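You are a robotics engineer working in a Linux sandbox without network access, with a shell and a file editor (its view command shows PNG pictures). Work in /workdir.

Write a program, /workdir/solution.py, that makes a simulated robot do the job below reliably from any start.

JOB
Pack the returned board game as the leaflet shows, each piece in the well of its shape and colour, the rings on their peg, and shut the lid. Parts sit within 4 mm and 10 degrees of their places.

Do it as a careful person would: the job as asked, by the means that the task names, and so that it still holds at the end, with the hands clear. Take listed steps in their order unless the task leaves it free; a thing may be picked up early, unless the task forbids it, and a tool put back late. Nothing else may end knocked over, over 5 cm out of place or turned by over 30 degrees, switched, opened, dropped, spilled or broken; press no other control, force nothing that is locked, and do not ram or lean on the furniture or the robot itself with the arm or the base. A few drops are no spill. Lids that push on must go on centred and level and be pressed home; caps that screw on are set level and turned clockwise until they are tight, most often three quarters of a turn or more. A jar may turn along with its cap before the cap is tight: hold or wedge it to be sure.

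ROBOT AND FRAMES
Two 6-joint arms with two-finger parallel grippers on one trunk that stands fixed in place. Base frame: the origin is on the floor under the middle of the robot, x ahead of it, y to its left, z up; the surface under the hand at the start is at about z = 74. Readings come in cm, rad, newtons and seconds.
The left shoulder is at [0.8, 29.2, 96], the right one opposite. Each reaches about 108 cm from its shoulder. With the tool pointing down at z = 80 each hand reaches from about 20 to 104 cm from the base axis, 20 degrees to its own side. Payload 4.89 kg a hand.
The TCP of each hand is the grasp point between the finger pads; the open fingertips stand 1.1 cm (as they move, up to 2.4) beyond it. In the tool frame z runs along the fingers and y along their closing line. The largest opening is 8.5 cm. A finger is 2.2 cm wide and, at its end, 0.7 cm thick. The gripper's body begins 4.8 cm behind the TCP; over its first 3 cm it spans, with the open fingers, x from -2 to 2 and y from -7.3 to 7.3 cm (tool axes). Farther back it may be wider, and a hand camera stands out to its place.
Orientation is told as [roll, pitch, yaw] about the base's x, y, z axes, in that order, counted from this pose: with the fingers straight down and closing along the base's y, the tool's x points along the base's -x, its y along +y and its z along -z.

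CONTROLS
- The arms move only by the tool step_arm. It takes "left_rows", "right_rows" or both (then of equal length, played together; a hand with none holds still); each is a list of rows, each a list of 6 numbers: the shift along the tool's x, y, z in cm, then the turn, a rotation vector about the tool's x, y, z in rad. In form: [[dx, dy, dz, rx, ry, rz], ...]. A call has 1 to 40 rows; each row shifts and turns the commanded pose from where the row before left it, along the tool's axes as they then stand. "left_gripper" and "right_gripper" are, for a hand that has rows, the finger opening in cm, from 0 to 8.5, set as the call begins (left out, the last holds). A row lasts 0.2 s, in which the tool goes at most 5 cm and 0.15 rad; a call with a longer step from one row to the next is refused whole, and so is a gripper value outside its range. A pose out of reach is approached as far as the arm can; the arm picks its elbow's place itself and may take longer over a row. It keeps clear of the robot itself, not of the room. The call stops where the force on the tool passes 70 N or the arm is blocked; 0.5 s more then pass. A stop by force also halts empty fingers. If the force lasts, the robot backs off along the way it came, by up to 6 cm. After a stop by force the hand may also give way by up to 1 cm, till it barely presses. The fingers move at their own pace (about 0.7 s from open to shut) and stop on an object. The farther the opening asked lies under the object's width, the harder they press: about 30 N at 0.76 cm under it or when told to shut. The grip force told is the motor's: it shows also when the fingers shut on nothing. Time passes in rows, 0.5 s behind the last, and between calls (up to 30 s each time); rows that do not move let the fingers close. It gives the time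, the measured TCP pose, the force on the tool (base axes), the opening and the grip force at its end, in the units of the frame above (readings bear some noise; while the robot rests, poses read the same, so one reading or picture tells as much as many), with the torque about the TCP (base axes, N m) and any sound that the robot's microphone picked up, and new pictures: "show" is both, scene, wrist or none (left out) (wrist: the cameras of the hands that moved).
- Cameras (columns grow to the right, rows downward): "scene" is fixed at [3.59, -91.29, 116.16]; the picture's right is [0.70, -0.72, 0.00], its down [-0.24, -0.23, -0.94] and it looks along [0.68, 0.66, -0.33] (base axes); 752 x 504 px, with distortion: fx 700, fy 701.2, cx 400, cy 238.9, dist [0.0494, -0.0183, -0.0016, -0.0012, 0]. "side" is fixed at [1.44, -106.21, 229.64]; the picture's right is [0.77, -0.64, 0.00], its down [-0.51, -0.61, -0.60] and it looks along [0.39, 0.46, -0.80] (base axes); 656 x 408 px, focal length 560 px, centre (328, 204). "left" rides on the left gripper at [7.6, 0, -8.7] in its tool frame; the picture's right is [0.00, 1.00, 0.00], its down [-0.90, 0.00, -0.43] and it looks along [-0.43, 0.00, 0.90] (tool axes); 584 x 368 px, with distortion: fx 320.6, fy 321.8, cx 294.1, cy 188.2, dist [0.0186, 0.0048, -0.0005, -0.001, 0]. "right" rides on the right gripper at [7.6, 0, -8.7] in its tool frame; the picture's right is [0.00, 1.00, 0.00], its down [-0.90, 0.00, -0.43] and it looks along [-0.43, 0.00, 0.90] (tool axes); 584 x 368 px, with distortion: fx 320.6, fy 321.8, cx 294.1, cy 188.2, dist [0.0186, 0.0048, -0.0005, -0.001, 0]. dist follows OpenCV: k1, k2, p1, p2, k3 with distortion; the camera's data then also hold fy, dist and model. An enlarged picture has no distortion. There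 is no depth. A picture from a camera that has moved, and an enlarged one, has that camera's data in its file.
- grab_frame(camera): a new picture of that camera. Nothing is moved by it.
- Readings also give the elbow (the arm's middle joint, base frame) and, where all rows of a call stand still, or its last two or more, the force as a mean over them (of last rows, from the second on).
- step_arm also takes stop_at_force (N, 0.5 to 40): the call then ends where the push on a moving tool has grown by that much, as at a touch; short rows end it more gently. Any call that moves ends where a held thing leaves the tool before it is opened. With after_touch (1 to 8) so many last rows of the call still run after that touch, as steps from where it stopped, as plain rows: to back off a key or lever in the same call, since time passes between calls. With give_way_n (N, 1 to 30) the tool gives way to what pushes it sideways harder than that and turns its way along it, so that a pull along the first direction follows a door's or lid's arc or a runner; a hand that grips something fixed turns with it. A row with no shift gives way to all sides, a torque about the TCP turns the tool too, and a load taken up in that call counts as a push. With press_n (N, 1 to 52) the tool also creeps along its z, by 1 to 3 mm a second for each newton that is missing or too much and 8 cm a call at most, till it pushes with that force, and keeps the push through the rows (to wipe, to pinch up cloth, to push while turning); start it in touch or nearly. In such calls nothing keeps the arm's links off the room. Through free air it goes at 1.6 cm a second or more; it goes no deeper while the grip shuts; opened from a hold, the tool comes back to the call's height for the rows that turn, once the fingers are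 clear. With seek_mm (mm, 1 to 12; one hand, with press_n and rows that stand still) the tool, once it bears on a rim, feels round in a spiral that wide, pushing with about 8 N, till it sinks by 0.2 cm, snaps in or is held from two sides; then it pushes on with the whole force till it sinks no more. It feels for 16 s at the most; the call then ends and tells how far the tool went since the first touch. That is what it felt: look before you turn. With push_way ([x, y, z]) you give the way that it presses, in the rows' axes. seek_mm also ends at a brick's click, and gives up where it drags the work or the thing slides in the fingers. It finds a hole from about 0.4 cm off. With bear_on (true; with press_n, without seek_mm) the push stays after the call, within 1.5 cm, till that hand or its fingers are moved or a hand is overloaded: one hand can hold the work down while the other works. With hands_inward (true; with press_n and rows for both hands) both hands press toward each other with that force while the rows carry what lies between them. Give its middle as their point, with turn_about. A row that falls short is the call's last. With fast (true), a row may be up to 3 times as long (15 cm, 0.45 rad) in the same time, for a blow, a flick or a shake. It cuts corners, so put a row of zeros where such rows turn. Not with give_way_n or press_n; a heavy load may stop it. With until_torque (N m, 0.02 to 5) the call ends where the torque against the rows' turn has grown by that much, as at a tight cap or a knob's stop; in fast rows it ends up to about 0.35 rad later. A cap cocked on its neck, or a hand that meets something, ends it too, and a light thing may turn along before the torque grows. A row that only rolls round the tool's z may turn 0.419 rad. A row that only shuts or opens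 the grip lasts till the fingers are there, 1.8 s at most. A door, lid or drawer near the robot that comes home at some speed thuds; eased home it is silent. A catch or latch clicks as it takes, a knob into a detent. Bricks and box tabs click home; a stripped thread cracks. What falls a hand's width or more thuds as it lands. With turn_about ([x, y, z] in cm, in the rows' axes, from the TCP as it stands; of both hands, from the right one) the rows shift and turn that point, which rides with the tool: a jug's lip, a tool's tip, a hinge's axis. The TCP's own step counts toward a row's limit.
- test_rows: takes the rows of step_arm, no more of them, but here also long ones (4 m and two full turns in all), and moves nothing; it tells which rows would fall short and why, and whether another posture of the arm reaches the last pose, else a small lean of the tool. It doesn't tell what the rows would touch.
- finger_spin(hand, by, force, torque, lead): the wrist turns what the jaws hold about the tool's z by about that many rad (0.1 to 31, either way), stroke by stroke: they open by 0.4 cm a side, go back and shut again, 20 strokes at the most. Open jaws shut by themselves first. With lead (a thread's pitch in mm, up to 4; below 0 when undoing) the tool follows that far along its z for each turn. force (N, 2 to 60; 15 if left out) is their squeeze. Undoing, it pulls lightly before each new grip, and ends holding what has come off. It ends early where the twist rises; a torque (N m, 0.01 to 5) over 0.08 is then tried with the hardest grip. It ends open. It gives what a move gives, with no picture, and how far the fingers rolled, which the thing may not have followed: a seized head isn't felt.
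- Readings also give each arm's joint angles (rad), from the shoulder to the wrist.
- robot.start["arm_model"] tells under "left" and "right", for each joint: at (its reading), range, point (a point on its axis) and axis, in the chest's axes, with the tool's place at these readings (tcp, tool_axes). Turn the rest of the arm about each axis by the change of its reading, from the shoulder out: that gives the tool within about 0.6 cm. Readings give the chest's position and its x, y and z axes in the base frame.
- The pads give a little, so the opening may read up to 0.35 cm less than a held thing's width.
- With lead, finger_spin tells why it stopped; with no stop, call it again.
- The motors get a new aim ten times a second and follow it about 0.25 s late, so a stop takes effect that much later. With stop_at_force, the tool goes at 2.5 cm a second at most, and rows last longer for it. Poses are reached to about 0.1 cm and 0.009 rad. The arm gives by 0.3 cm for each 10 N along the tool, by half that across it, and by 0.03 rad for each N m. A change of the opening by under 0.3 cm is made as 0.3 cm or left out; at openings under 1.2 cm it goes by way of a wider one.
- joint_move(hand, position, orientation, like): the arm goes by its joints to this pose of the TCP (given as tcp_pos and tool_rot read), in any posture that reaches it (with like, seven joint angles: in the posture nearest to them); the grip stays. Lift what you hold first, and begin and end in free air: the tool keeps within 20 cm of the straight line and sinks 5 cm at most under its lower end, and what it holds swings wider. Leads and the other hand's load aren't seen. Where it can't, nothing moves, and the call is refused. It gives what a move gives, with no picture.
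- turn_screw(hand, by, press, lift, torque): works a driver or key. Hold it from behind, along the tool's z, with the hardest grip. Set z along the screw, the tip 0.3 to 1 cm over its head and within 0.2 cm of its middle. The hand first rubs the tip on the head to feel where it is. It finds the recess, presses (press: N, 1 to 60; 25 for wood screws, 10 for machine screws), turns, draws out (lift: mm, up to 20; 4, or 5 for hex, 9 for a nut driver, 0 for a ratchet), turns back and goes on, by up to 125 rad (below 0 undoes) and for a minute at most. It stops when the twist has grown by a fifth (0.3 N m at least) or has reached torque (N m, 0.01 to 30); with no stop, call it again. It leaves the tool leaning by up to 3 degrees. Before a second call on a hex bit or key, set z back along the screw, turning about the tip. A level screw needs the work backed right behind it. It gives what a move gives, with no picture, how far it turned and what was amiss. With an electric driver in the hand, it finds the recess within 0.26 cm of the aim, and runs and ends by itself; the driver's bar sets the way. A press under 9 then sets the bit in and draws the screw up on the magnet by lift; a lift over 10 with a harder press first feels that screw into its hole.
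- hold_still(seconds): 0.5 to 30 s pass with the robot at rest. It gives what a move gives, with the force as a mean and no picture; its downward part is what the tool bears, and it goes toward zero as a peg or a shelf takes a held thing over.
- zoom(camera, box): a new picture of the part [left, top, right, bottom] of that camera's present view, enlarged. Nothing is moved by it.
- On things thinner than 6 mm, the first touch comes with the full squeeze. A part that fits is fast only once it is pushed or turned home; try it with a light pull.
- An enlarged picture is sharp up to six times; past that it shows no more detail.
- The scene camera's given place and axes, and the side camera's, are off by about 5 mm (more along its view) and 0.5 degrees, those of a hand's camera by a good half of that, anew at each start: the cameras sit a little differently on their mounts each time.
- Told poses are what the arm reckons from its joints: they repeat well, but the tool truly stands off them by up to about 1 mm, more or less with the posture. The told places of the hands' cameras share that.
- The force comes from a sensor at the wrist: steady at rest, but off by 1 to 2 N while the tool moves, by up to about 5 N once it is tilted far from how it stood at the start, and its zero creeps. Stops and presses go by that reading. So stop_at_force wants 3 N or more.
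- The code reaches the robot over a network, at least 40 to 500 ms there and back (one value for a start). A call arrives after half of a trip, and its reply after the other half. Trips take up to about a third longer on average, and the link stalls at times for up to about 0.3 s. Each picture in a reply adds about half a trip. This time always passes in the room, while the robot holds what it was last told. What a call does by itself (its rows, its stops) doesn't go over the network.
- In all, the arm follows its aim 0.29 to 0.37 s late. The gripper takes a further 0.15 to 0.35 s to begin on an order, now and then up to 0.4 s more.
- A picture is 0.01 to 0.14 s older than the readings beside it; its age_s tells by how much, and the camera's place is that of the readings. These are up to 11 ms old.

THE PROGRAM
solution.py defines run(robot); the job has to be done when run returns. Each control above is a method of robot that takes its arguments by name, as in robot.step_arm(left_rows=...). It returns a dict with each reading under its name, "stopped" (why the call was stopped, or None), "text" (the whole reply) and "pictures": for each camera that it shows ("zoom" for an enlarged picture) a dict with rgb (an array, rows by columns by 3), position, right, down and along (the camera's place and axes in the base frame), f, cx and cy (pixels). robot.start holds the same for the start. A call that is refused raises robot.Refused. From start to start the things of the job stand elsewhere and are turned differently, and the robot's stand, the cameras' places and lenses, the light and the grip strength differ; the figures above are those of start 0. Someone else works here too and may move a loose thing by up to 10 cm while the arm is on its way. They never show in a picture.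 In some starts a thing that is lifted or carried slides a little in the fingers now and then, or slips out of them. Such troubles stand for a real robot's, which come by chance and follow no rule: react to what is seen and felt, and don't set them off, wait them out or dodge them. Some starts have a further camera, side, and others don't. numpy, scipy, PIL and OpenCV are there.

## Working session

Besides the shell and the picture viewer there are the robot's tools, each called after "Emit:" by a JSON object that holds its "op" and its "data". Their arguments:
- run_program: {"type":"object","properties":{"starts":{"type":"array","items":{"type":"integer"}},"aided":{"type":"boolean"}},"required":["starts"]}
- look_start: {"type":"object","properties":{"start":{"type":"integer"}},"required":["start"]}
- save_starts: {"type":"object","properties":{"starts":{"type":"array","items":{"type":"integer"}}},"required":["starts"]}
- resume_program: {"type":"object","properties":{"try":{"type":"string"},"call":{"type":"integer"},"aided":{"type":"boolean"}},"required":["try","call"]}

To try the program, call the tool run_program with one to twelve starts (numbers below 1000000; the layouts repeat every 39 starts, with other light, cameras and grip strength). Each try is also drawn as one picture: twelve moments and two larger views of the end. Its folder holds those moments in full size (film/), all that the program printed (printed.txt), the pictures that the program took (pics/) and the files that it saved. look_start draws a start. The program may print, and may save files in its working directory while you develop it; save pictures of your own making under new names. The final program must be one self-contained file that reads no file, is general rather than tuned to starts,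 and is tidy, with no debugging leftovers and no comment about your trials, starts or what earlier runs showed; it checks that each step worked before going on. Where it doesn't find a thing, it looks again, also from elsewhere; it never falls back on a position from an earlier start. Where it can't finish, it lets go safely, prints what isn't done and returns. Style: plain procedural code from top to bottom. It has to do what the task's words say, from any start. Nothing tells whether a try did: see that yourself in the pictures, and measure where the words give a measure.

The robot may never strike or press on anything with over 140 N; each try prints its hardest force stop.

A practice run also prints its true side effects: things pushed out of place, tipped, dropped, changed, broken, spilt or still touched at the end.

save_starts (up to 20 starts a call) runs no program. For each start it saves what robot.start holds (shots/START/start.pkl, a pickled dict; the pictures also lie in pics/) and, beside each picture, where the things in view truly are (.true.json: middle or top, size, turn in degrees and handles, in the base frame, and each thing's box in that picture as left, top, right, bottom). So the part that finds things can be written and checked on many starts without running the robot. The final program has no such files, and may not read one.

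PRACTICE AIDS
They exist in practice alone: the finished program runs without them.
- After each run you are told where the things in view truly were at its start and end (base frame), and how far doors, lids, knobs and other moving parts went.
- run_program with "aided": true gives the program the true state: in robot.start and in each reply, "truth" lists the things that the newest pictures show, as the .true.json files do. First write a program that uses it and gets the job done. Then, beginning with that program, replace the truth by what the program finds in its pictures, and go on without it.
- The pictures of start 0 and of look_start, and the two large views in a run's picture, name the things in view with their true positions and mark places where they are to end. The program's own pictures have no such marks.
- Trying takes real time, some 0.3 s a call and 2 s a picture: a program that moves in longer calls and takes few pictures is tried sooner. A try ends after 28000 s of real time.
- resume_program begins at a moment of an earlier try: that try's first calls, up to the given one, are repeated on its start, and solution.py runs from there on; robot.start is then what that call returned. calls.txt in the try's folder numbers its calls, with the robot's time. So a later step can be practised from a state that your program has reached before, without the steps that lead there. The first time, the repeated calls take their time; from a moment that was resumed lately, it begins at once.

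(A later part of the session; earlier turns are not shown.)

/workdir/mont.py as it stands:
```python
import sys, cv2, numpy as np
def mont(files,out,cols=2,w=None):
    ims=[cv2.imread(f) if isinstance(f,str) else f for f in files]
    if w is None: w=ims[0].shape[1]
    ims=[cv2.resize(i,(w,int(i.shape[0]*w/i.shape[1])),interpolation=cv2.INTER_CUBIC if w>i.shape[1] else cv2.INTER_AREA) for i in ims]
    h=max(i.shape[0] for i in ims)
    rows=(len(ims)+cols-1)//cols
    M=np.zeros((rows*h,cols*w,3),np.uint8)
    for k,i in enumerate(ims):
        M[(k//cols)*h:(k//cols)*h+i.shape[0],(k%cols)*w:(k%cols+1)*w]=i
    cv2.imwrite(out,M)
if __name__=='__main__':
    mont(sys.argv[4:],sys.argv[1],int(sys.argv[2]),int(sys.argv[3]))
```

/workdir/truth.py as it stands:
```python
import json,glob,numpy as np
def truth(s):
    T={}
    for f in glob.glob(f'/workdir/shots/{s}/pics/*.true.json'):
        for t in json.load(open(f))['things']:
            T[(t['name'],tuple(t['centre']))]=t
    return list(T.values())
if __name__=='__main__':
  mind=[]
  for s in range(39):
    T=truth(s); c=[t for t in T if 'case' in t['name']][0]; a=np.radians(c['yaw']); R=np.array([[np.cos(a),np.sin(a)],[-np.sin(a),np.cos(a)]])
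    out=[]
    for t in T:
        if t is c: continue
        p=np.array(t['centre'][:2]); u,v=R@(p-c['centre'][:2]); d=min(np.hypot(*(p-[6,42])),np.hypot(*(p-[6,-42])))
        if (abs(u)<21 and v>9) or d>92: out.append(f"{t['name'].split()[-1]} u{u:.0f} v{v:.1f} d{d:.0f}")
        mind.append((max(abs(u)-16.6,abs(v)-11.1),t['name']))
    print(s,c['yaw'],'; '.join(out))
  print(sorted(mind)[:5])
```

View /workdir/start0/pics/000_side.png

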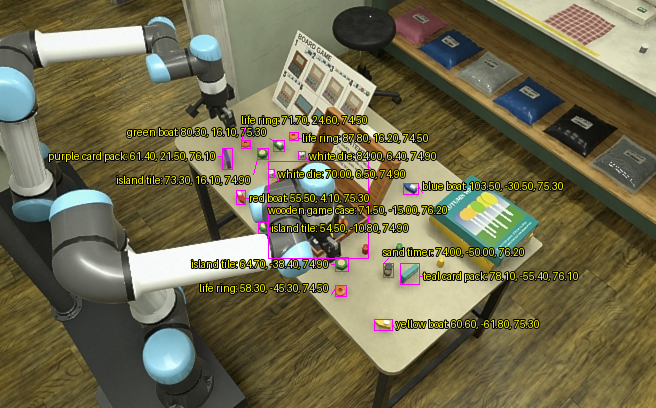

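```bash
cd /workdir; cat ba_case.py; cat ba_piece.py; cat solution.py; python3 -c "
import pickle,cv2
from mont import mont
V=pickle.load(open('views1.pkl','rb')); print(type(V[0]), list(V[0].keys()) if isinstance(V[0],dict) else len(V[0]))
V0=pickle.load(open('views0.pkl','rb')); print(type(V0[0]), list(V0[0].keys()) if isinstance(V0[0],dict) else len(V0[0]))
"; ls runs runs/*; cat shots/0/pics/000_left.true.json | head -60
```

```text
import pickle,sys
from vis0 import *
from scipy.optimize import least_squares
np.set_printoptions(precision=3,suppress=True,linewidth=200)
V=pickle.load(open('views0.pkl','rb'))[:26]
par=dict(floor=0.6,rim=1.4,wall=3.0,th=0.25,gap=0.2,L=16.6,W=11.1,wt=0.6,bl=2.6,bs=0.75,bb=2.6,hex=2.1,thex=1.4,bea=1.1,die=1.9,pl=6.4,pw=1.6,bw=2.0,disc=1.7,pu=11.25,pv=3.9)
C=dict(pk=[(-11.1,-7.1),(-2.3,-7.1)],d=[(5.7,-7.1),(11.3,-7.1)],b=[(-11.6,-2.1),(-3.9,-2.1),(3.8,-2.1),(11.5,-2.1)],i=[(-11.8,2.9),(-5.2,2.9),(1.4,2.9)],t=[(6.2,2.9)],k=[(-11.8,7.7),(-5.8,7.7),(0.2,7.7),(6.2,7.7)])
for k,l in C.items():
    for j,(u,v) in enumerate(l): par[f'{k}{j}u']=u; par[f'{k}{j}v']=v
names=list(par)
def model(p):
    sh=dict(pk=rect(p['pl'],p['pw']),d=rect(p['die'],p['die']),b=np.array([[-2.6,-p['bw']/2],[p['bs'],-p['bw']/2],[p['bb'],0],[p['bs'],p['bw']/2],[-2.6,p['bw']/2]]),i=ngon(6,p['hex']),t=ngon(6,p['thex']),k=ngon(12,p['bea']))
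    out=[]
    def add(poly,z,side,kind):
        for a,b in zip(poly,np.roll(poly,-1,0)):
            e=(b-a)/np.linalg.norm(b-a)
            for f in (0.3,0.5,0.7) if kind<3 else np.linspace(.05,.95,20):
                out.append([*(a+(b-a)*f),z,e[0],e[1],side,kind])
    for k,l in C.items():
        for j in range(len(l)):
            c=np.array([p[f'{k}{j}u'],p[f'{k}{j}v']])
            add(grow(sh[k],p['gap'])+c,p['rim'],-1,0)
            add(grow(sh[k],p['gap']+p['th'])+c,p['rim'],1,0)
            add(sh[k]+c,p['floor'],-1,1)
    add(ngon(24,p['disc'])+[p['pu'],p['pv']],p['floor'],1,2)
    add(rect(2*p['L']-2*p['wt'],2*p['W']-2*p['wt']),p['wall'],-1,3)
    add(rect(2*p['L'],2*p['W']),p['wall'],1,4)
    return np.array(out)
groups=[0]*5+[1]*5+[2]*5+[3]*5+[4]+[5]*5
def cams(x):
    X=pose(x[:3],x[3:6]); Tc=pose([71.5+x[6],-15+x[7],74],[0,0,-np.pi/2+x[8]])
    return [inv(told(c)@X@pose(x[9+6*g:12+6*g],x[12+6*g:15+6*g]))@Tc for c,g in zip(V,groups)]
nc=9+36
x=np.r_[np.zeros(nc),[par[n] for n in names]]
x0=x.copy(); sig=np.r_[[.3]*3,[.006]*3,[.05,.05,.005],([.05]*3+[.001]*3)*6,[0.3]*len(names)]
imgs=[cv2.GaussianBlur(c['rgb'].astype(np.float32),(0,0),0.8) for c in V]
for it,reach in enumerate([.3,.25,.2,.15,.12,.1,.08]):
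    M=model(dict(zip(names,x[nc:]))); obs=[]; p=dict(zip(names,x[nc:]))
    for c,T,img in zip(V,cams(x),imgs):
        eye=inv(T)[:3,3]; P=M[:,:3]; n=np.c_[M[:,4],-M[:,3],0*M[:,3]]*M[:,5:6]
        d=eye-P; face=(d*n).sum(1)/d[:,2]
        ok=np.where(M[:,6]==0,face>0.15,np.where(M[:,6]==1,face>-0.1,np.where(M[:,6]==3,face>0.05,True)))
        top=P+d*((p['wall']-P[:,2])/d[:,2])[:,None]
        ok&=(M[:,6]>=3)|((abs(top[:,0])<15.8)&(abs(top[:,1])<10.3))
        ok&=~((M[:,6]==4)&(M[:,1]>10.9))
        Q=apply(T,P); uv=pix(c,Q); ok&=(uv[:,0]>12)&(uv[:,0]<572)&(uv[:,1]>12)&(uv[:,1]<354)
        ok&=~((Q[:,1]/Q[:,2]>0.14)&(abs(Q[:,0]/Q[:,2])>0.33))
        if 'dist' in c and it>1: ok&=M[:,6]>=3
        idx=np.where(ok)[0]
        if not len(idx): obs.append(None); continue
        e=pix(c,apply(T,P+0.01*np.c_[M[:,3:5],0*M[:,3]]))-uv; e/=np.linalg.norm(e,axis=1)[:,None]
        nn=np.c_[-e[:,1],e[:,0]]; nn*=np.sign(((pix(c,apply(T,P+.01*n))-uv)*nn).sum(1))[:,None]
        sc=c['f']/np.median(Q[:,2])
        off,g=search(img,uv[idx],nn[idx],max(2,round(reach*sc)),np.array([-1,1,0,-1,0])[M[idx,6].astype(int)])
        k=g>4; idx=idx[k]
        obs.append((idx,uv[idx]+off[k,None]*nn[idx],nn[idx]))
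    def res(x):
        M=model(dict(zip(names,x[nc:])))
        return np.concatenate([((pix(c,apply(T,M[o[0],:3]))-o[1])*o[2]).sum(1) for c,T,o in zip(V,cams(x),obs) if o]+[(x-x0)/sig])
    r=least_squares(res,x,loss='cauchy',f_scale=max(0.5,2-it*.5),x_scale=sig,max_nfev=6); x=r.x
    print(it,len(r.fun),np.median(abs(r.fun)))
print(x[:9]);print(x[9:nc].reshape(6,6))
print({n:round(v,3) for n,v in zip(names,x[nc:].tolist())})
pickle.dump(x,open('ba0.pkl','wb'))
M=model(dict(zip(names,x[nc:])))
from mont import mont
ims=[]
for i in (1,3,12,14,19,22):
    im=cv2.resize(V[i]['rgb'][...,::-1],None,fx=1.1,fy=1.1)
    uv=pix(V[i],apply(cams(x)[i],M[obs[i][0],:3]))
    for q in uv: cv2.circle(im,tuple(np.int32(((q+.5)*1.1-.5)*16)),16,(0,0,255),-1,cv2.LINE_AA,4)
    ims.append(im)
mont(ims,'v/a.png',3)
import pickle,sys
exec(open('src/p1.py').read())
from vis0 import told,pix,search
from g4 import X
from mont import mont
V=pickle.load(open('views1.pkl','rb'))
def boat(p): return np.array([[-2.6,-p['w']],[p['s'],-p['w']],[p['b'],0],[p['s'],p['w']],[-2.6,p['w']]])
M={'ring':(dict(R=1.75,h=0.7,r=1.0,H=1.0,hole=0.675,hz=1.0,bev=0.0),lambda p:([lathe((p['R'],0),(p['R'],p['h']),(p['r'],p['H']))],[line_of(polygon(24,p['hole']),p['hz'],9)]),(58.3,-45.3,0),[6,13,21,29,36]),
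'boat':(dict(w=1.0,s=0.9,b=2.6,h=1.9,cl=1.7,cw=1.4,cx=-1.2,H=2.6,bev=0.08),lambda p:([prism(boat(p),0,p['h']),prism(rectangle(p['cl'],p['cw'])+[p['cx'],0],p['h'],p['H'])],[]),(60.6,-61.8,124),[7,14,22,30,37]),
'isl':(dict(R=2.1,h=1.8,d=1.15,bev=0.08),lambda p:([prism(polygon(6,p['R']),0,p['h'])],[line_of(polygon(24,p['d']),p['h'],9)]),(64.7,-38.4,-59),[8,15,23,31,38]),
'bea':(dict(R=1.15,h=1.9,r=.95,h2=2.8,c=.95,h3=3.45,H=4.25,bev=0.),lambda p:([lathe((p['R'],0),(p['R'],p['h']),(p['r'],p['h2'])),lathe((p['c'],p['h3']),(0.05,p['H']))],[]),(73.97,-39.77,0),[9,16,24,32,39]),
'tim':(dict(R=1.4,t=0.45,H=4.4,bev=0.04),lambda p:([prism(polygon(6,p['R']),0,p['t']),prism(polygon(6,p['R']),p['H']-p['t'],p['H'])],[]),(74,-50,-94),[10,17,25,33,40]),
'pack':(dict(l=6.4,w=1.6,H=4.3,bev=0.03),lambda p:([prism(rectangle(p['l'],p['w']),0,p['H'])],[]),(78.1,-55.4,179),[11,18,26,34,41]),
'die':(dict(l=1.9,H=1.9,bev=0.1),lambda p:([prism(rectangle(p['l'],p['l']),0,p['H'])],[]),(70,6.5,-115),[43,46])}
ims=[]
for name,(par,build,p0,vs) in M.items():
    names=list(par); n=len(names)
    x=np.r_[[par[k] for k in names],p0[0],p0[1],np.radians(p0[2]),np.zeros(3*len(vs))]; x0=x.copy()
    sig=np.r_[[.1]*n,.3,.3,.05,[.02]*(3*len(vs))]
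    C0=build(par)[0]; E0=[edges_of(c,0.3) for c in C0]
    # edge points as fixed mixes of the corners
    def mix(c,e):
        W=np.zeros((len(e),len(c)))
        for k,r in enumerate(e):
            d=c-r[:3]; t=d@r[3:6]; on=np.where(norm(d-t[:,None]*r[3:6],axis=1)<1e-6)[0]; a,b=on[t[on].argmin()],on[t[on].argmax()]
            W[k,a]=t[b]/(t[b]-t[a]);W[k,b]=1-W[k,a]
        return W
    Ws=[mix(c,e) for c,e in zip(C0,E0)]; E=np.vstack(E0)
    def pts(x,j):
        p=dict(zip(names,x)); C,L=build(p); T=inv(told(V[vs[j]])@X)@pose(np.r_[x[n:n+2],74]+x[n+3+3*j:n+6+3*j],[0,0,x[n+2]]); eye=inv(T)[:3,3]
        P=np.vstack([W@c for W,c in zip(Ws,C)]); n1,n2=E[:,6:9],E[:,9:]; d=unit(eye-P); f1,f2=(n1*d).sum(1),(n2*d).sum(1); cs=(n1*n2).sum(1)
        sil=f1*f2<0; cre=(f1>.1)&(f2>.1)&(cs<.7)
        m=unit(np.cross(E[:,3:6],d)); m*=np.sign((m*(n1+n2)).sum(1))[:,None]; m=np.where(sil[:,None],m,unit(n1+n2))
        Q=P+p['bev']*(m-(n1+n2)/(1+cs)[:,None]); D=E[:,3:6]; ok=(sil|cre); w=np.where(sil,1,.3)
        for l in L: Q=np.vstack([Q,l[:,:3]]);P=np.vstack([P,l[:,:3]+[0,0,.1]]);D=np.vstack([D,l[:,3:]]);ok=np.r_[ok,np.ones(len(l),bool)];w=np.r_[w,np.ones(len(l))]
        return T,Q,D,ok,w,eye,C,P
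    for reach in (14,10,6,4,3,3):
        obs=[]
        for j,i in enumerate(vs):
            c=V[i]; T,Q,D,ok,w,eye,C,P=pts(x,j); ok&=~hidden(eye,P,[solid(k) for k in C],-.03)
            uv=pix(c,apply(T,Q)); nn=unit(pix(c,apply(T,Q+.01*D))-uv)@[[0,1],[-1,0]]; ok&=(uv>5).all(1)&(uv<[578,360]).all(1)
            idx=np.where(ok)[0]
            if len(idx)<3: obs.append(None); continue
            off,g=search(cv2.GaussianBlur(c['rgb'].astype(np.float32),(0,0),.8),uv[idx],nn[idx],reach); k=g>4; idx=idx[k]
            obs.append((idx,uv[idx]+off[k,None]*nn[idx],nn[idx],w[idx]))
        def res(x):
            R=[]
            for j,o in enumerate(obs):
                if o: T,Q=pts(x,j)[:2]; R.append(((pix(V[vs[j]],apply(T,Q[o[0]]))-o[1])*o[2]).sum(1)*o[3])
            return np.concatenate(R+[(x-x0)/sig*.5])
        r=least_squares(res,x,loss='cauchy',f_scale=reach/5,x_scale=sig,max_nfev=8); x=r.x
    print(name,dict(zip(names,x[:n].round(3).tolist())),x[n:n+2].round(2),np.degrees(x[n+2]).round(1),np.median(abs(r.fun)).round(2),x[n+3:].round(2))
    for j in (0,1):
        im=np.ascontiguousarray(V[vs[j]]['rgb'][...,::-1]); T,Q=pts(x,j)[:2]
        for q in pix(V[vs[j]],apply(T,Q[obs[j][0]])): cv2.circle(im,tuple(np.int32(q*16)),24,(255,0,255),-1,cv2.LINE_AA,4)
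        ims.append(im[:,110:478])
mont(ims,'v/a.png',5)
import numpy as np, cv2, pickle
from scipy.spatial.transform import Rotation as Rot
R0=np.diag([-1.,1.,-1.])
def rot(rpy): return Rot.from_euler('xyz',rpy).as_matrix()@R0
def proj(c,P):
    P=np.asarray(P,float); d=P-np.array(c['position'])
    x=d@np.array(c['right']);y=d@np.array(c['down']);z=d@np.array(c['along'])
    x=x/z;y=y/z
    if 'dist' in c:
        k1,k2,p1,p2,k3=c['dist'];r=x*x+y*y;g=1+k1*r+k2*r*r+k3*r**3
        x,y=x*g+2*p1*x*y+p2*(r+2*x*x),y*g+p1*(r+2*y*y)+2*p2*x*y
    return np.stack([c['f']*x+c['cx'],c.get('fy',c['f'])*y+c['cy']],-1)
class Rb:
    def __init__(s,robot): s.robot=robot; s.r=robot.start; s.out=[]; s.cam=dict(robot.start['pictures'])
    def move(s,h,p,R,**k):
        r=s.r; p0=np.array(r[h+'_tcp_pos']); Ra=rot(r[h+'_tool_rot']); p=np.array(p,float)
        rv=Rot.from_matrix(Ra.T@R).as_rotvec()
        n=int(max(np.linalg.norm(p-p0)/4,np.linalg.norm(rv)/0.14))+1
        rows=[];Rc=Ra
        for i in range(n):
            rows.append(list(Rc.T@(p-p0)/n)+list(rv/n)); Rc=Rc@Rot.from_rotvec(rv/n).as_matrix()
        rows+=[[0]*6]*2
        s.r=s.robot.step_arm(**{h+'_rows':rows},**k); r=s.r
        print(h,r['time_s'],r['stopped'],r[h+'_tcp_pos'],r[h+'_tool_rot'],r[h+'_wrist_force'],r[h+'_opening'],r[h+'_joint angles'])
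        s.cam.update(r['pictures'])
        if r['pictures']: s.out.append(r)
        return s.r
    def zoom(s,cam,P,k):
        c=s.cam[cam]; u,v=proj(c,P); H,W=c['rgb'].shape[:2]; w,h=W/k/2,H/k/2
        u=np.clip(u,w,W-w);v=np.clip(v,h,H-h)
        r=s.robot.zoom(camera=cam,box=[int(u-w),int(v-h),int(u+w),int(v+h)]); s.out.append(r); return r
    def save(s): pickle.dump(s.out,open('out.pkl','wb'))
def run(robot):
    b=Rb(robot)
    def view(h,C,yaw,pitch,dist,zs=(),show='wrist'):
        R=rot([0,pitch,yaw]); ax=R@np.array([-0.43,0,0.903]); cam=np.array(C)-ax*dist; p=cam-R@np.array([7.6,0,-8.7])
        b.move(h,p,R,show=show)
        for Q,k in zs: b.zoom(h,Q,k)
    view('left',[100,20,85],0,-0.5,55)
    view('left',[95,30,80],0.6,-0.5,55)
    view('left',[70,60,80],1.2,-0.5,55)
    b.move('left',[45,45,108.],rot([0,0,0]))
    view('right',[100,-50,76],0,-0.3,55)
    view('right',[100,-55,76],-0.6,-0.2,50)
    ring=[58.3,-45.3,74.5];boat=[60.6,-61.8,75.3];isl=[64.7,-38.4,75];bea=[73.8,-40.0,76];tim=[74,-50,76.2];pack=[78.1,-55.4,76]
    zs=[(ring,5),(boat,5),(isl,5),(bea,5),(tim,5),(pack,4)]
    view('right',[66,-50,75],0,0,27,zs)
    view('right',[66,-50,75],0,-0.6,30,zs+[([75.5,-26.6,76],5)])
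    b.move('right',[60,-55,95],rot([0,0,0]))
    view('right',[66,-50,75],1.3,-0.35,32,zs+[([75.5,-26.6,76],6)])
    view('right',[66,-50,75],2.2,0,30,zs)
    b.move('right',[60,-55,95],rot([0,0,0]))
    view('right',[66,-50,75],-0.8,-0.1,30,zs)
    b.move('right',[55,-30,105],rot([0,0,0]))
    b.move('right',[55,0,105],rot([0,0,0]))
    view('right',[68,6.5,75],0,-0.1,24,[([70,6.5,75],6),([55.5,4.1,75.3],4)])
    view('right',[66,6.5,75],0.7,-0.5,28,[([70,6.5,75],6),([55.5,4.1,75.3],4)])
    b.save()
<class 'dict'> ['position', 'right', 'down', 'along', 'f', 'cx', 'cy', 'fy', 'dist', 'model', 'age_s', 'rgb']
<class 'dict'> ['position', 'right', 'down', 'along', 'f', 'cx', 'cy', 'fy', 'dist', 'model', 'age_s', 'rgb']
runs:
003_start0
004_start0
005_start0
006_start0
007_start0

runs/003_start0:
calls.txt
film
film.png
out.pkl
pics
printed.txt
solution.py

runs/004_start0:
calls.txt
film
film.png
out.pkl
pics
printed.txt
solution.py

runs/005_start0:
calls.txt
film
film.png
out.pkl
pics
printed.txt
solution.py

runs/006_start0:
calls.txt
film
film.png
out.pkl
pics
printed.txt
solution.py

runs/007_start0:
calls.txt
film
film.png
out.pkl
pics
printed.txt
solution.py
{"time_s": 0.0, "things": [{"name": "wooden game case", "centre": [71.5, -15.0, 76.2], "size": [33.2, 22.2, 4.4], "yaw": -90.0, "tilt": 0, "foot_top_z": [74.0, 78.4], "box": [-5, 135, 258, 278]}, {"name": "purple card pack", "centre": [61.4, 21.5, 76.1], "size": [6.4, 1.6, 4.3], "yaw": 69.0, "tilt": 0, "foot_top_z": [74.0, 78.3], "box": [371, 128, 429, 166]}, {"name": "teal card pack", "centre": [78.1, -55.4, 76.1], "size": [6.4, 1.6, 4.3], "yaw": 179.0, "tilt": 0, "foot_top_z": [74.0, 78.3]}, {"name": "white die", "centre": [84.0, 6.4, 74.9], "size": [1.9, 1.9, 1.9], "yaw": -100.0, "tilt": 0, "foot_top_z": [74.0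, 75.9], "box": [280, 266, 293, 284]}, {"name": "white die", "centre": [70.0, 6.5, 74.9], "size": [1.9, 1.9, 1.9], "yaw": -115.0, "tilt": 0, "foot_top_z": [74.0, 75.9], "box": [279, 191, 295, 211]}, {"name": "red boat", "centre": [55.5, 4.1, 75.3], "size": [5.2, 2.0, 2.6], "yaw": -101.0, "tilt": 0, "foot_top_z": [74.0, 76.6], "box": [247, 89, 288, 112]}, {"name": "blue boat", "centre": [103.5, -30.5, 75.3], "size": [5.2, 2.0, 2.6], "yaw": 103.0, "tilt": 0, "foot_top_z": [74.0, 76.6]}, {"name": "green boat", "centre": [80.3, 16.1, 75.3], "size": [5.2, 2.0, 2.6], "yaw": 93.0, "tilt": 0, "foot_top_z": [74.0, 76.6], "box": [329, 249, 363, 267]}, {"name": "yellow boat", "centre": [60.6, -61.8, 75.3], "size": [5.2, 2.0, 2.6], "yaw": 124.0, "tilt": 0, "foot_top_z": [74.0, 76.6]}, {"name": "island tile", "centre": [54.5, -10.8, 74.9], "size": [4.2, 3.6, 1.8], "yaw": -28.0, "tilt": 0, "foot_top_z": [74.0, 75.8], "box": [128, 74, 166, 107]}, {"name": "island tile", "centre": [64.7, -38.4, 74.9], "size": [4.2, 3.6, 1.8], "yaw": -59.0, "tilt": 0, "foot_top_z": [74.0, 75.8]}, {"name": "island tile", "centre": [73.3, 16.1, 74.9], "size": [4.2, 3.6, 1.8], "yaw": 96.0, "tilt": 0, "foot_top_z": [74.0, 75.8], "box": [335, 206, 364, 233]}, {"name": "life ring", "centre": [87.8, 16.2, 74.5], "size": [3.5, 3.5, 1.0], "yaw": -134.0, "tilt": 0, "foot_top_z": [74.0, 75.0], "box": [333, 282, 354, 300]}, {"name": "life ring", "centre": [71.7, 24.6, 74.5], "size": [3.5, 3.5, 1.0], "yaw": 10.0, "tilt": 0, "foot_top_z": [74.0, 75.0], "box": [395, 198, 419, 220]}, {"name": "life ring", "centre": [58.3, -45.3, 74.5], "size": [3.5, 3.5, 1.0], "yaw": 139.0, "tilt": 0, "foot_top_z": [74.0, 75.0]}, {"name": "sand timer", "centre": [74.0, -50.0, 76.2], "size": [2.8, 2.4, 4.4], "yaw": -94.0, "tilt": 0, "foot_top_z":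 [74.0, 78.4]}]}
```

```bash
cd /workdir; python3 -c "
import pickle,cv2
from mont import mont
V=pickle.load(open('views1.pkl','rb'));V0=pickle.load(open('views0.pkl','rb'))
mont([V[i]['rgb'][...,::-1].copy() for i in (0,3,5,12,9,10)]+[V0[i]['rgb'][...,::-1].copy() for i in (0,1,10)],'v/a.png',3)
mont(['shots/%d/pics/000_%s.png'%(s,c) for s in (1,11,34,23) for c in ('left','right','scene')],'v/b.png',3,584)
"
```

```text
(no output)
```

View /workdir/v/a.png

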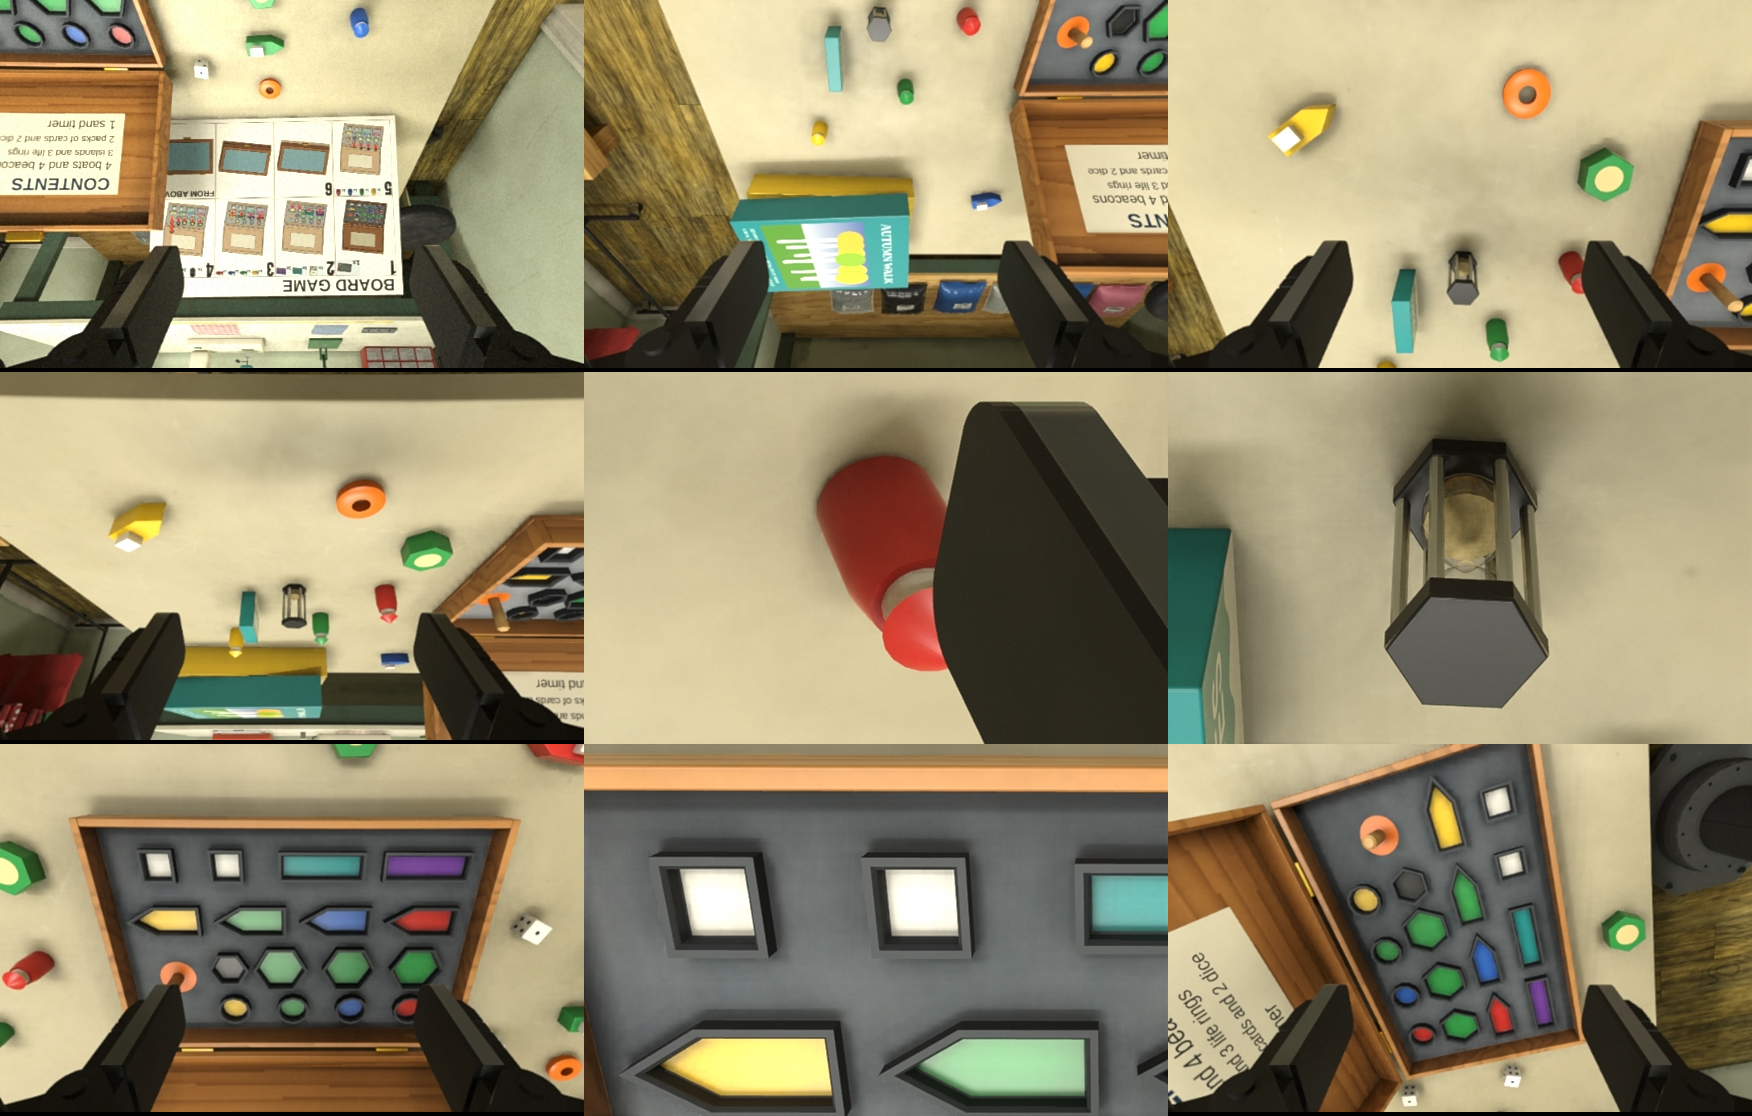

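View /workdir/v/b.png

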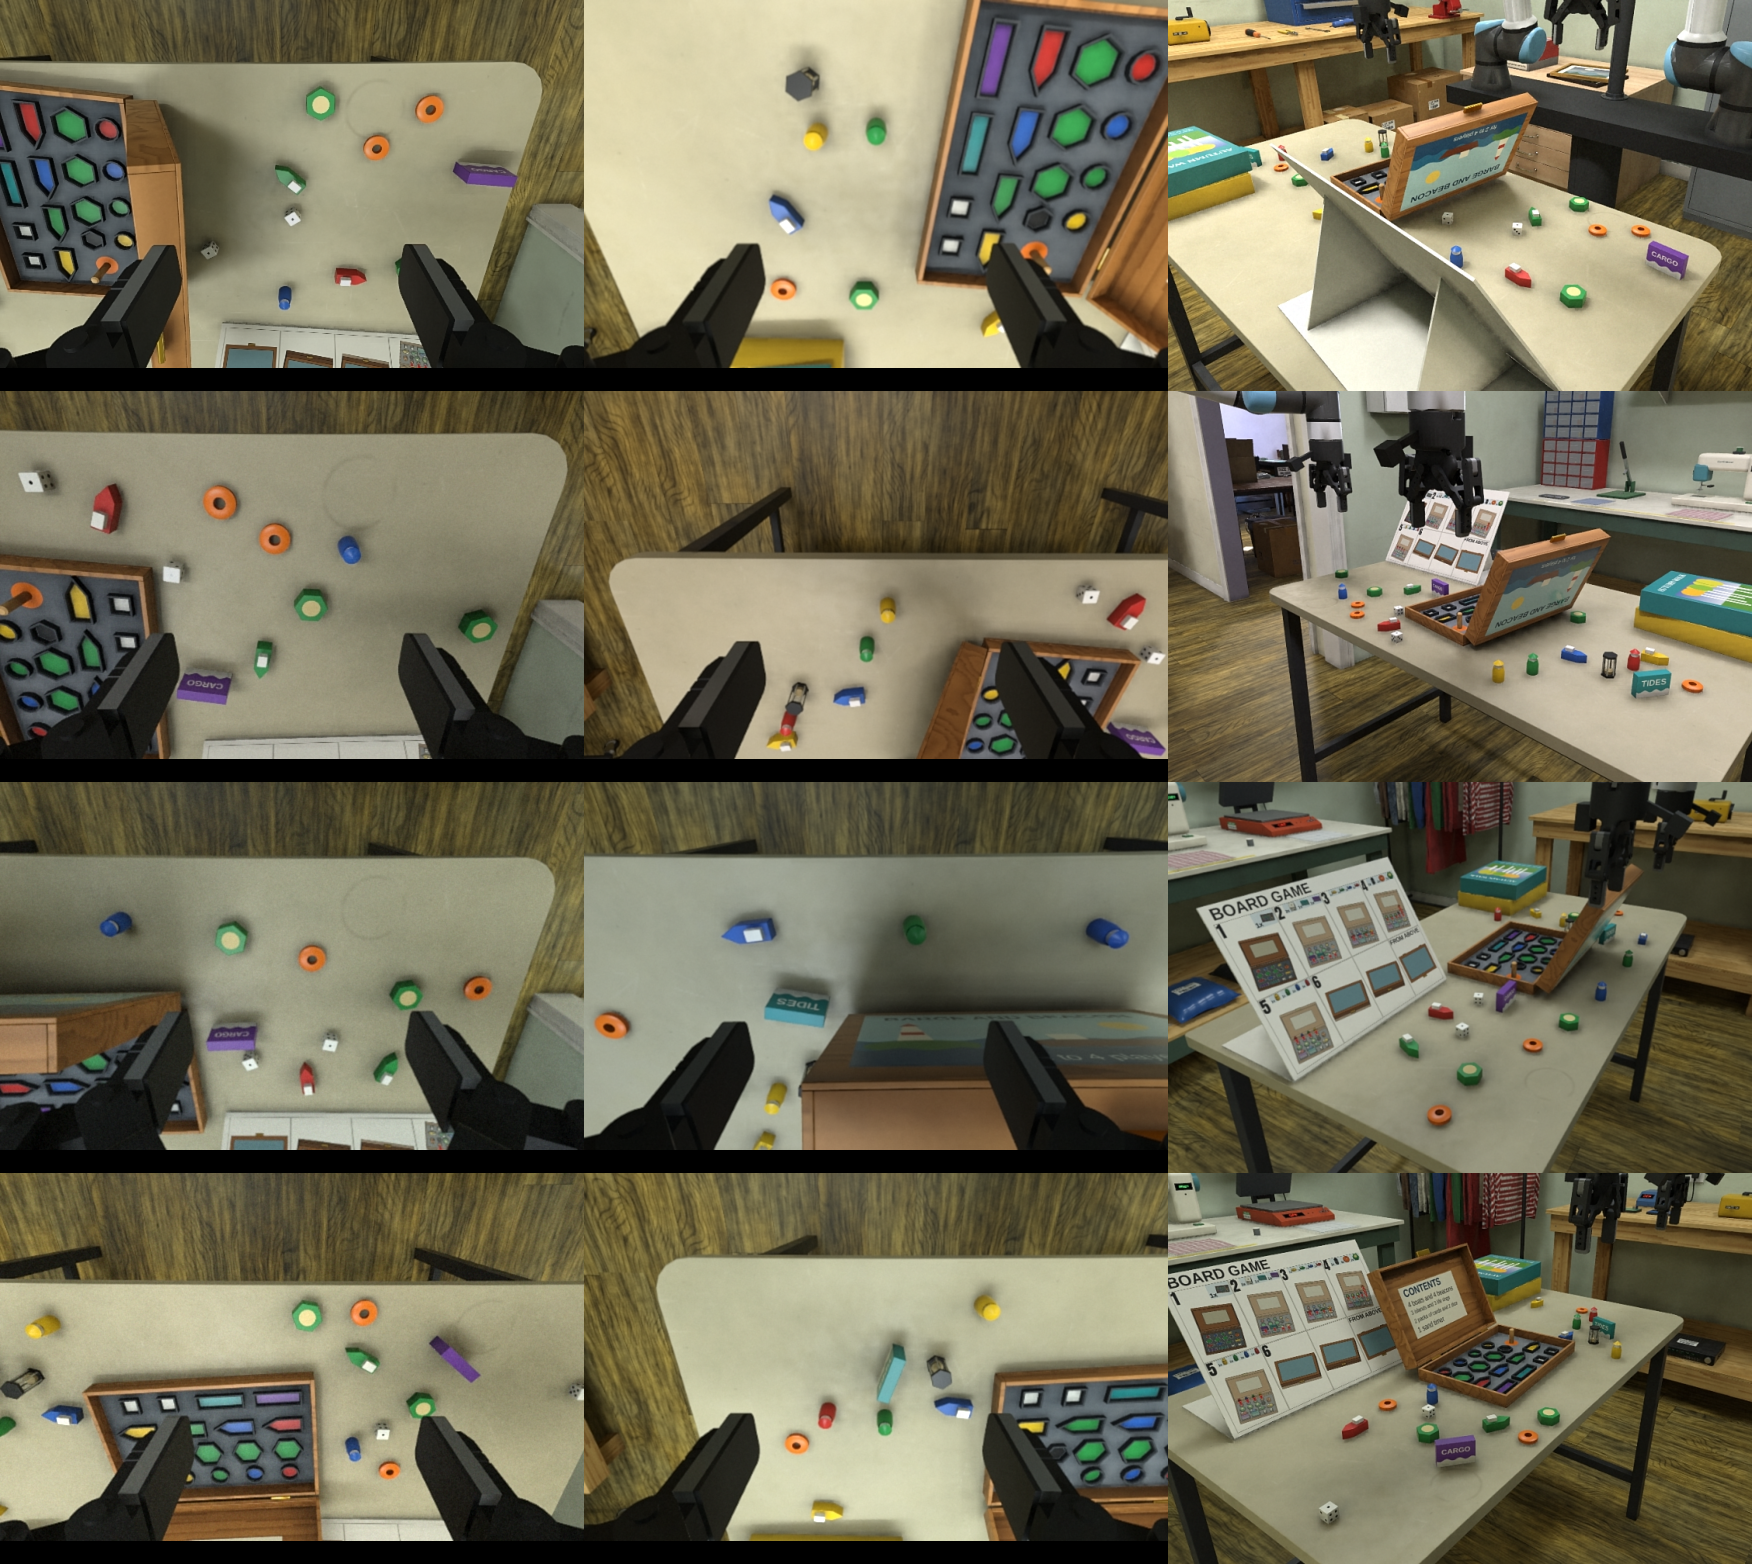

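```bash
cd /workdir; python3 -c "
import pickle,numpy as np
for s in (0,5,17):
  d=pickle.load(open(f'shots/{s}/start.pkl','rb'))
  if s==0:
    print([k for k in d]); 
    for h in ('left','right'):
      print(d['arm_model'][h])
  print(s,d['chest position'],d['chest axes'],[ (d['arm_model'][h]['joints'][0]['point']) for h in ('left','right')])
"; cat runs/007_start0/calls.txt | head -8; cat runs/007_start0/printed.txt | head -20
```

```text
['stopped', 'text', 'time_s', 'left_tcp_pos', 'left_tool_rot', 'left_wrist_force', 'left_moment', 'left_opening', 'left_gripper_force', 'left_joint angles', 'left_elbow', 'right_tcp_pos', 'right_tool_rot', 'right_wrist_force', 'right_moment', 'right_opening', 'right_gripper_force', 'right_joint angles', 'right_elbow', 'chest position', 'chest axes', 'pictures', 'arm_model']
{'at': [0.38327, 0.23492, 0.0, 1.45508, 1.68983, 1.57115, 0.3831], 'range': [[-2.96706, 2.96706], [-1.65806, 1.95477], [0.0, 0.0], [0.03491, 2.86234], [-1.15192, 4.76475], [-2.96706, 2.96706], [-3.05433, 3.05433]], 'point': [[6.0, 42.0, 0.0], [0.84, 29.2, 0.0], [0.84, 29.2, 0.0], [14.91, 37.65, 41.33], [51.01, 23.09, 36.67], [46.26, 11.32, 36.67], [55.53, 7.58, 26.67]], 'axis': [[0.0, 0.0, -1.0], [0.374, 0.9274, 0.0], [0.0, 0.0, 0.0], [0.374, 0.9274, 0.0], [-0.374, -0.9274, 0.0], [0.9274, -0.374, -0.0002], [0.0, -0.0005, 1.0]], 'slides': [False, False, False, False, False, False, False], 'tcp': [55.53, 7.59, 12.46], 'tool_axes': [[-1.0, 0.0002, 0.0], [0.0002, 1.0, 0.0005], [0.0, 0.0005, -1.0]]}
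{'at': [-0.3742, -0.14434, 0.0, 1.89316, 1.75039, 1.57132, -0.3749], 'range': [[-2.96706, 2.96706], [-1.65806, 1.95477], [0.0, 0.0], [0.03491, 2.86234], [-1.15192, 4.76475], [-2.96706, 2.96706], [-3.05433, 3.05433]], 'point': [[6.0, -42.0, 0.0], [11.04, -29.16, 0.0], [11.04, -29.16, 0.0], [0.56, -39.11, 42.06], [36.48, -53.22, 35.12], [41.12, -41.4, 35.12], [50.44, -45.06, 25.14]], 'axis': [[0.0, 0.0, 1.0], [0.3655, 0.9308, 0.0], [0.0, 0.0, 0.0], [0.3655, 0.9308, 0.0], [-0.3655, -0.9308, 0.0], [-0.9308, 0.3655, -0.0017], [0.0014, -0.0011, -1.0]], 'slides': [False, False, False, False, False, False, False], 'tcp': [50.46, -45.08, 10.93], 'tool_axes': [[-1.0, -0.0006, -0.0014], [-0.0006, 1.0, -0.0011], [0.0014, -0.0011, -1.0]]}
1 2.2 s step_arm
2 4.5 s step_arm
3 6.9 s step_arm
4 10.3 s step_arm
5 12.7 s step_arm
6 15.1 s step_arm
7 18.0 s step_arm
8 18.4 s zoom
left 2.2 None [66.22, 20.0, 113.3] [0.002, -0.503, -0.003] [-0.6, 0.0, -0.7] 8.52 [0.173, 0.106, 0.0, 1.682, 2.286, 1.655, 0.148]
left 4.5 None [67.18, 10.92, 108.24] [0.0, -0.499, 0.6] [-0.2, -0.2, 0.2] 8.52 [0.419, 0.354, 0.0, 1.452, 2.084, 1.99, 0.96]
left 6.9 None [57.72, 28.57, 108.19] [0.0, -0.501, 1.203] [-0.3, -0.1, 1.3] 8.52 [0.218, 0.089, 0.0, 1.733, 1.901, 2.065, 1.401]
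left 10.3 None [45.0, 44.96, 108.06] [-0.005, 0.003, 0.0] [-0.1, -0.1, 0.1] 8.52 [-0.428, -0.288, 0.0, 1.972, 1.679, 1.569, -0.428]
right 12.7 None [72.56, -50.05, 110.37] [0.0, -0.3, 0.002] [0.4, 0.0, -0.7] 8.52 [-0.361, 0.241, 0.0, 1.497, 2.019, 1.466, -0.347]
right 15.1 None [82.75, -43.2, 108.99] [0.002, -0.204, -0.604] [-0.2, -0.4, -0.7] 8.52 [-0.164, 0.557, 0.0, 1.045, 1.787, 1.656, 0.431]
right 18.0 None [61.87, -50.03, 90.76] [0.003, 0.004, 0.0] [-0.2, -0.1, 0.4] 8.52 [-0.384, 0.293, 0.0, 1.862, 2.152, 1.569, -0.384]
right 22.5 None [51.32, -49.94, 87.25] [-0.003, -0.6, 0.004] [0.5, -0.2, -1.8] 8.52 [-0.668, 0.113, 0.0, 2.604, 3.211, 1.215, -0.579]
right 27.4 None [59.97, -55.06, 94.98] [0.002, 0.0, 0.002] [-0.6, -0.2, -0.1] 8.52 [-0.482, 0.218, 0.0, 1.838, 2.056, 1.569, -0.483]
right 30.7 None [62.58, -62.26, 91.83] [0.003, -0.349, 1.298] [-0.1, 0.8, 0.3] 8.52 [-0.7, 0.382, 0.0, 1.703, 1.932, 1.255, -2.023]
right 36.0 None [69.11, -54.27, 93.48] [-0.002, 0.0, 2.198] [0.1, -0.6, 0.0] 8.52 [-0.403, 0.426, 0.0, 1.595, 2.021, 1.569, -2.601]
right 42.7 None [60.0, -54.98, 94.99] [-0.005, 0.002, -0.002] [0.1, -0.2, 0.3] 8.52 [-0.476, 0.22, 0.0, 1.836, 2.056, 1.576, -0.475]
right 45.2 None [61.06, -44.87, 92.84] [0.004, -0.1, -0.798] [-0.2, -0.5, 0.0] 8.52 [-0.276, 0.211, 0.0, 1.941, 2.239, 1.618, 0.518]
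right 49.9 None [54.98, -29.99, 104.99] [-0.002, 0.002, -0.002] [-0.1, -0.5, -0.2] 8.52 [-0.028, 0.014, 0.0, 1.796, 1.808, 1.573, -0.026]
right 52.7 None [54.99, -0.02, 105.05] [-0.002, 0.002, -0.002] [-0.1, -0.3, -0.1] 8.52 [0.499, 0.349, 0.0, 1.393, 1.738, 1.571, 0.501]
right 55.2 None [64.1, 6.56, 87.66] [0.005, -0.1, 0.0] [0.0, -0.2, -0.2] 8.52 [0.532, 0.705, 0.0, 1.33, 2.124, 1.616, 0.531]
right 58.5 None [56.9, -1.15, 87.41] [-0.007, -0.501, 0.7] [0.3, 1.0, -0.6] 8.52 [0.422, 0.445, 0.0, 2.011, 2.943, 1.445, -0.246]Traceback (most recent call last):
  File "<string>", line 9, in <module>
    print(s,d['chest position'],d['chest axes'],[ (d['arm_model'][h]['joints'][0]['point']) for h in ('left','right')])
                                                   ~~~~~~~~~~~~~~~~~^^^^^^^^^^
KeyError: 'joints'
```

```bash
cd /workdir; python3 -c "
import pickle,numpy as np
for s in (0,5,17,22,30):
  d=pickle.load(open(f'shots/{s}/start.pkl','rb'))
  print(s,d['chest position'],d['chest axes'],[ (d['arm_model'][h]['point'][0]) for h in ('left','right')], d['left_tcp_pos'],d['right_tcp_pos'])
P=np.array([pickle.load(open(f'shots/{s}/start.pkl','rb'))['chest position'] for s in range(39)]);print(P.min(0),P.max(0))
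"; cat runs/00[3-6]*/calls.txt | wc -l; python3 truth.py
```

```text
0 [0.01, -0.01, 96.0] [[1.0, 0.0004, 0.0], [-0.0004, 1.0, 0.0], [0.0, 0.0, 1.0]] [[6.0, 42.0, 0.0], [6.0, -42.0, 0.0]] [55.55, 7.61, 108.46] [50.48, -45.06, 106.93]
5 [0.01, -0.01, 96.01] [[1.0, 0.0004, 0.0], [-0.0004, 1.0, 0.0], [0.0, 0.0, 1.0]] [[6.0, 42.0, 0.0], [6.0, -42.0, 0.0]] [54.54, 12.8, 100.89] [60.5, -32.34, 106.57]
17 [0.0, -0.01, 95.99] [[1.0, 0.0004, 0.0], [-0.0004, 1.0, 0.0], [0.0, 0.0, 1.0]] [[6.0, 42.0, 0.0], [6.0, -42.0, 0.0]] [56.48, 18.45, 107.8] [70.31, -32.3, 101.44]
22 [0.0, 0.01, 96.0] [[1.0, 0.0004, 0.0], [-0.0004, 1.0, 0.0], [0.0, 0.0, 1.0]] [[6.0, 42.0, 0.0], [6.0, -42.0, 0.0]] [66.27, 26.15, 105.1] [64.63, -34.59, 101.67]
30 [-0.0, 0.02, 96.01] [[1.0, 0.0004, 0.0], [-0.0004, 1.0, 0.0], [0.0, 0.0, 1.0]] [[6.0, 42.0, 0.0], [6.0, -42.0, 0.0]] [60.06, 13.63, 98.88] [64.93, -31.54, 104.34]
[-2.000e-02 -3.000e-02  9.598e+01] [3.000e-02 3.000e-02 9.603e+01]
138
0 -90.0 boat u16 v32.0 d98
1 -6.0 pack u-11 v59.5 d60; die u-1 v33.7 d69; die u7 v21.0 d80; boat u10 v44.7 d79; boat u-7 v32.4 d64; boat u24 v1.9 d94; tile u-18 v35.6 d52; tile u7 v53.7 d77; ring u-19 v50.1 d51; ring u-13 v44.3 d57
2 180.0 pack u-3 v30.6 d70; boat u-25 v3.6 d99; boat u-1 v41.7 d67; tile u-6 v50.9 d73; ring u16 v37.4 d50; timer u1 v17.3 d70
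3 -94.0 boat u12 v27.2 d99
4 -91.0 timer u16 v20.8 d90
5 -84.0 
6 -93.0 
7 -89.0 ring u-12 v17.9 d92; ring u15 v19.5 d90
8 -90.0 
9 -175.0 pack u14 v35.6 d63; boat u-3 v37.2 d80; tile u7 v26.3 d69; ring u0 v56.1 d80; timer u7 v47.0 d71
10 -90.0 
11 175.0 pack u1 v-17.5 d94; pack u4 v47.3 d79; boat u4 v30.6 d79; boat u-8 v42.0 d90; tile u-14 v18.7 d98; ring u-3 v51.4 d87; timer u4 v38.7 d78
12 -90.0 
13 -95.0 
14 -98.0 ring u22 v22.3 d92
15 -90.0 
16 -106.0 
17 -91.0 die u-12 v19.4 d89; ring u2 v16.6 d91
18 -83.0 die u-16 v25.8 d97
19 -84.0 
20 -82.0 boat u-21 v18.2 d85
21 -89.0 boat u14 v21.5 d96
22 -87.0 boat u-19 v18.2 d92; timer u21 v22.6 d97
23 -86.0 tile u25 v27.6 d106
24 -92.0 die u-16 v19.2 d91; boat u12 v23.5 d95
25 -92.0 
26 -89.0 
27 -92.0 pack u25 v13.5 d92; ring u35 v18.8 d96
28 -91.0 ring u20 v27.6 d98
29 -103.0 
30 -90.0 boat u-6 v19.2 d93
31 -94.0 
32 -91.0 
33 -90.0 tile u13 v19.8 d101
34 91.0 
35 -95.0 boat u-14 v18.3 d91
36 -90.0 
37 -90.0 
38 88.0 die u15 v21.6 d65; tile u5 v18.2 d71
[(np.float64(2.808296016764535), 'white die'), (np.float64(2.8999999999999986), 'white die'), (np.float64(3.100000000000003), 'blue boat'), (np.float64(3.4667635288769567), 'white die'), (np.float64(3.7713249659999395), 'white die')]
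```

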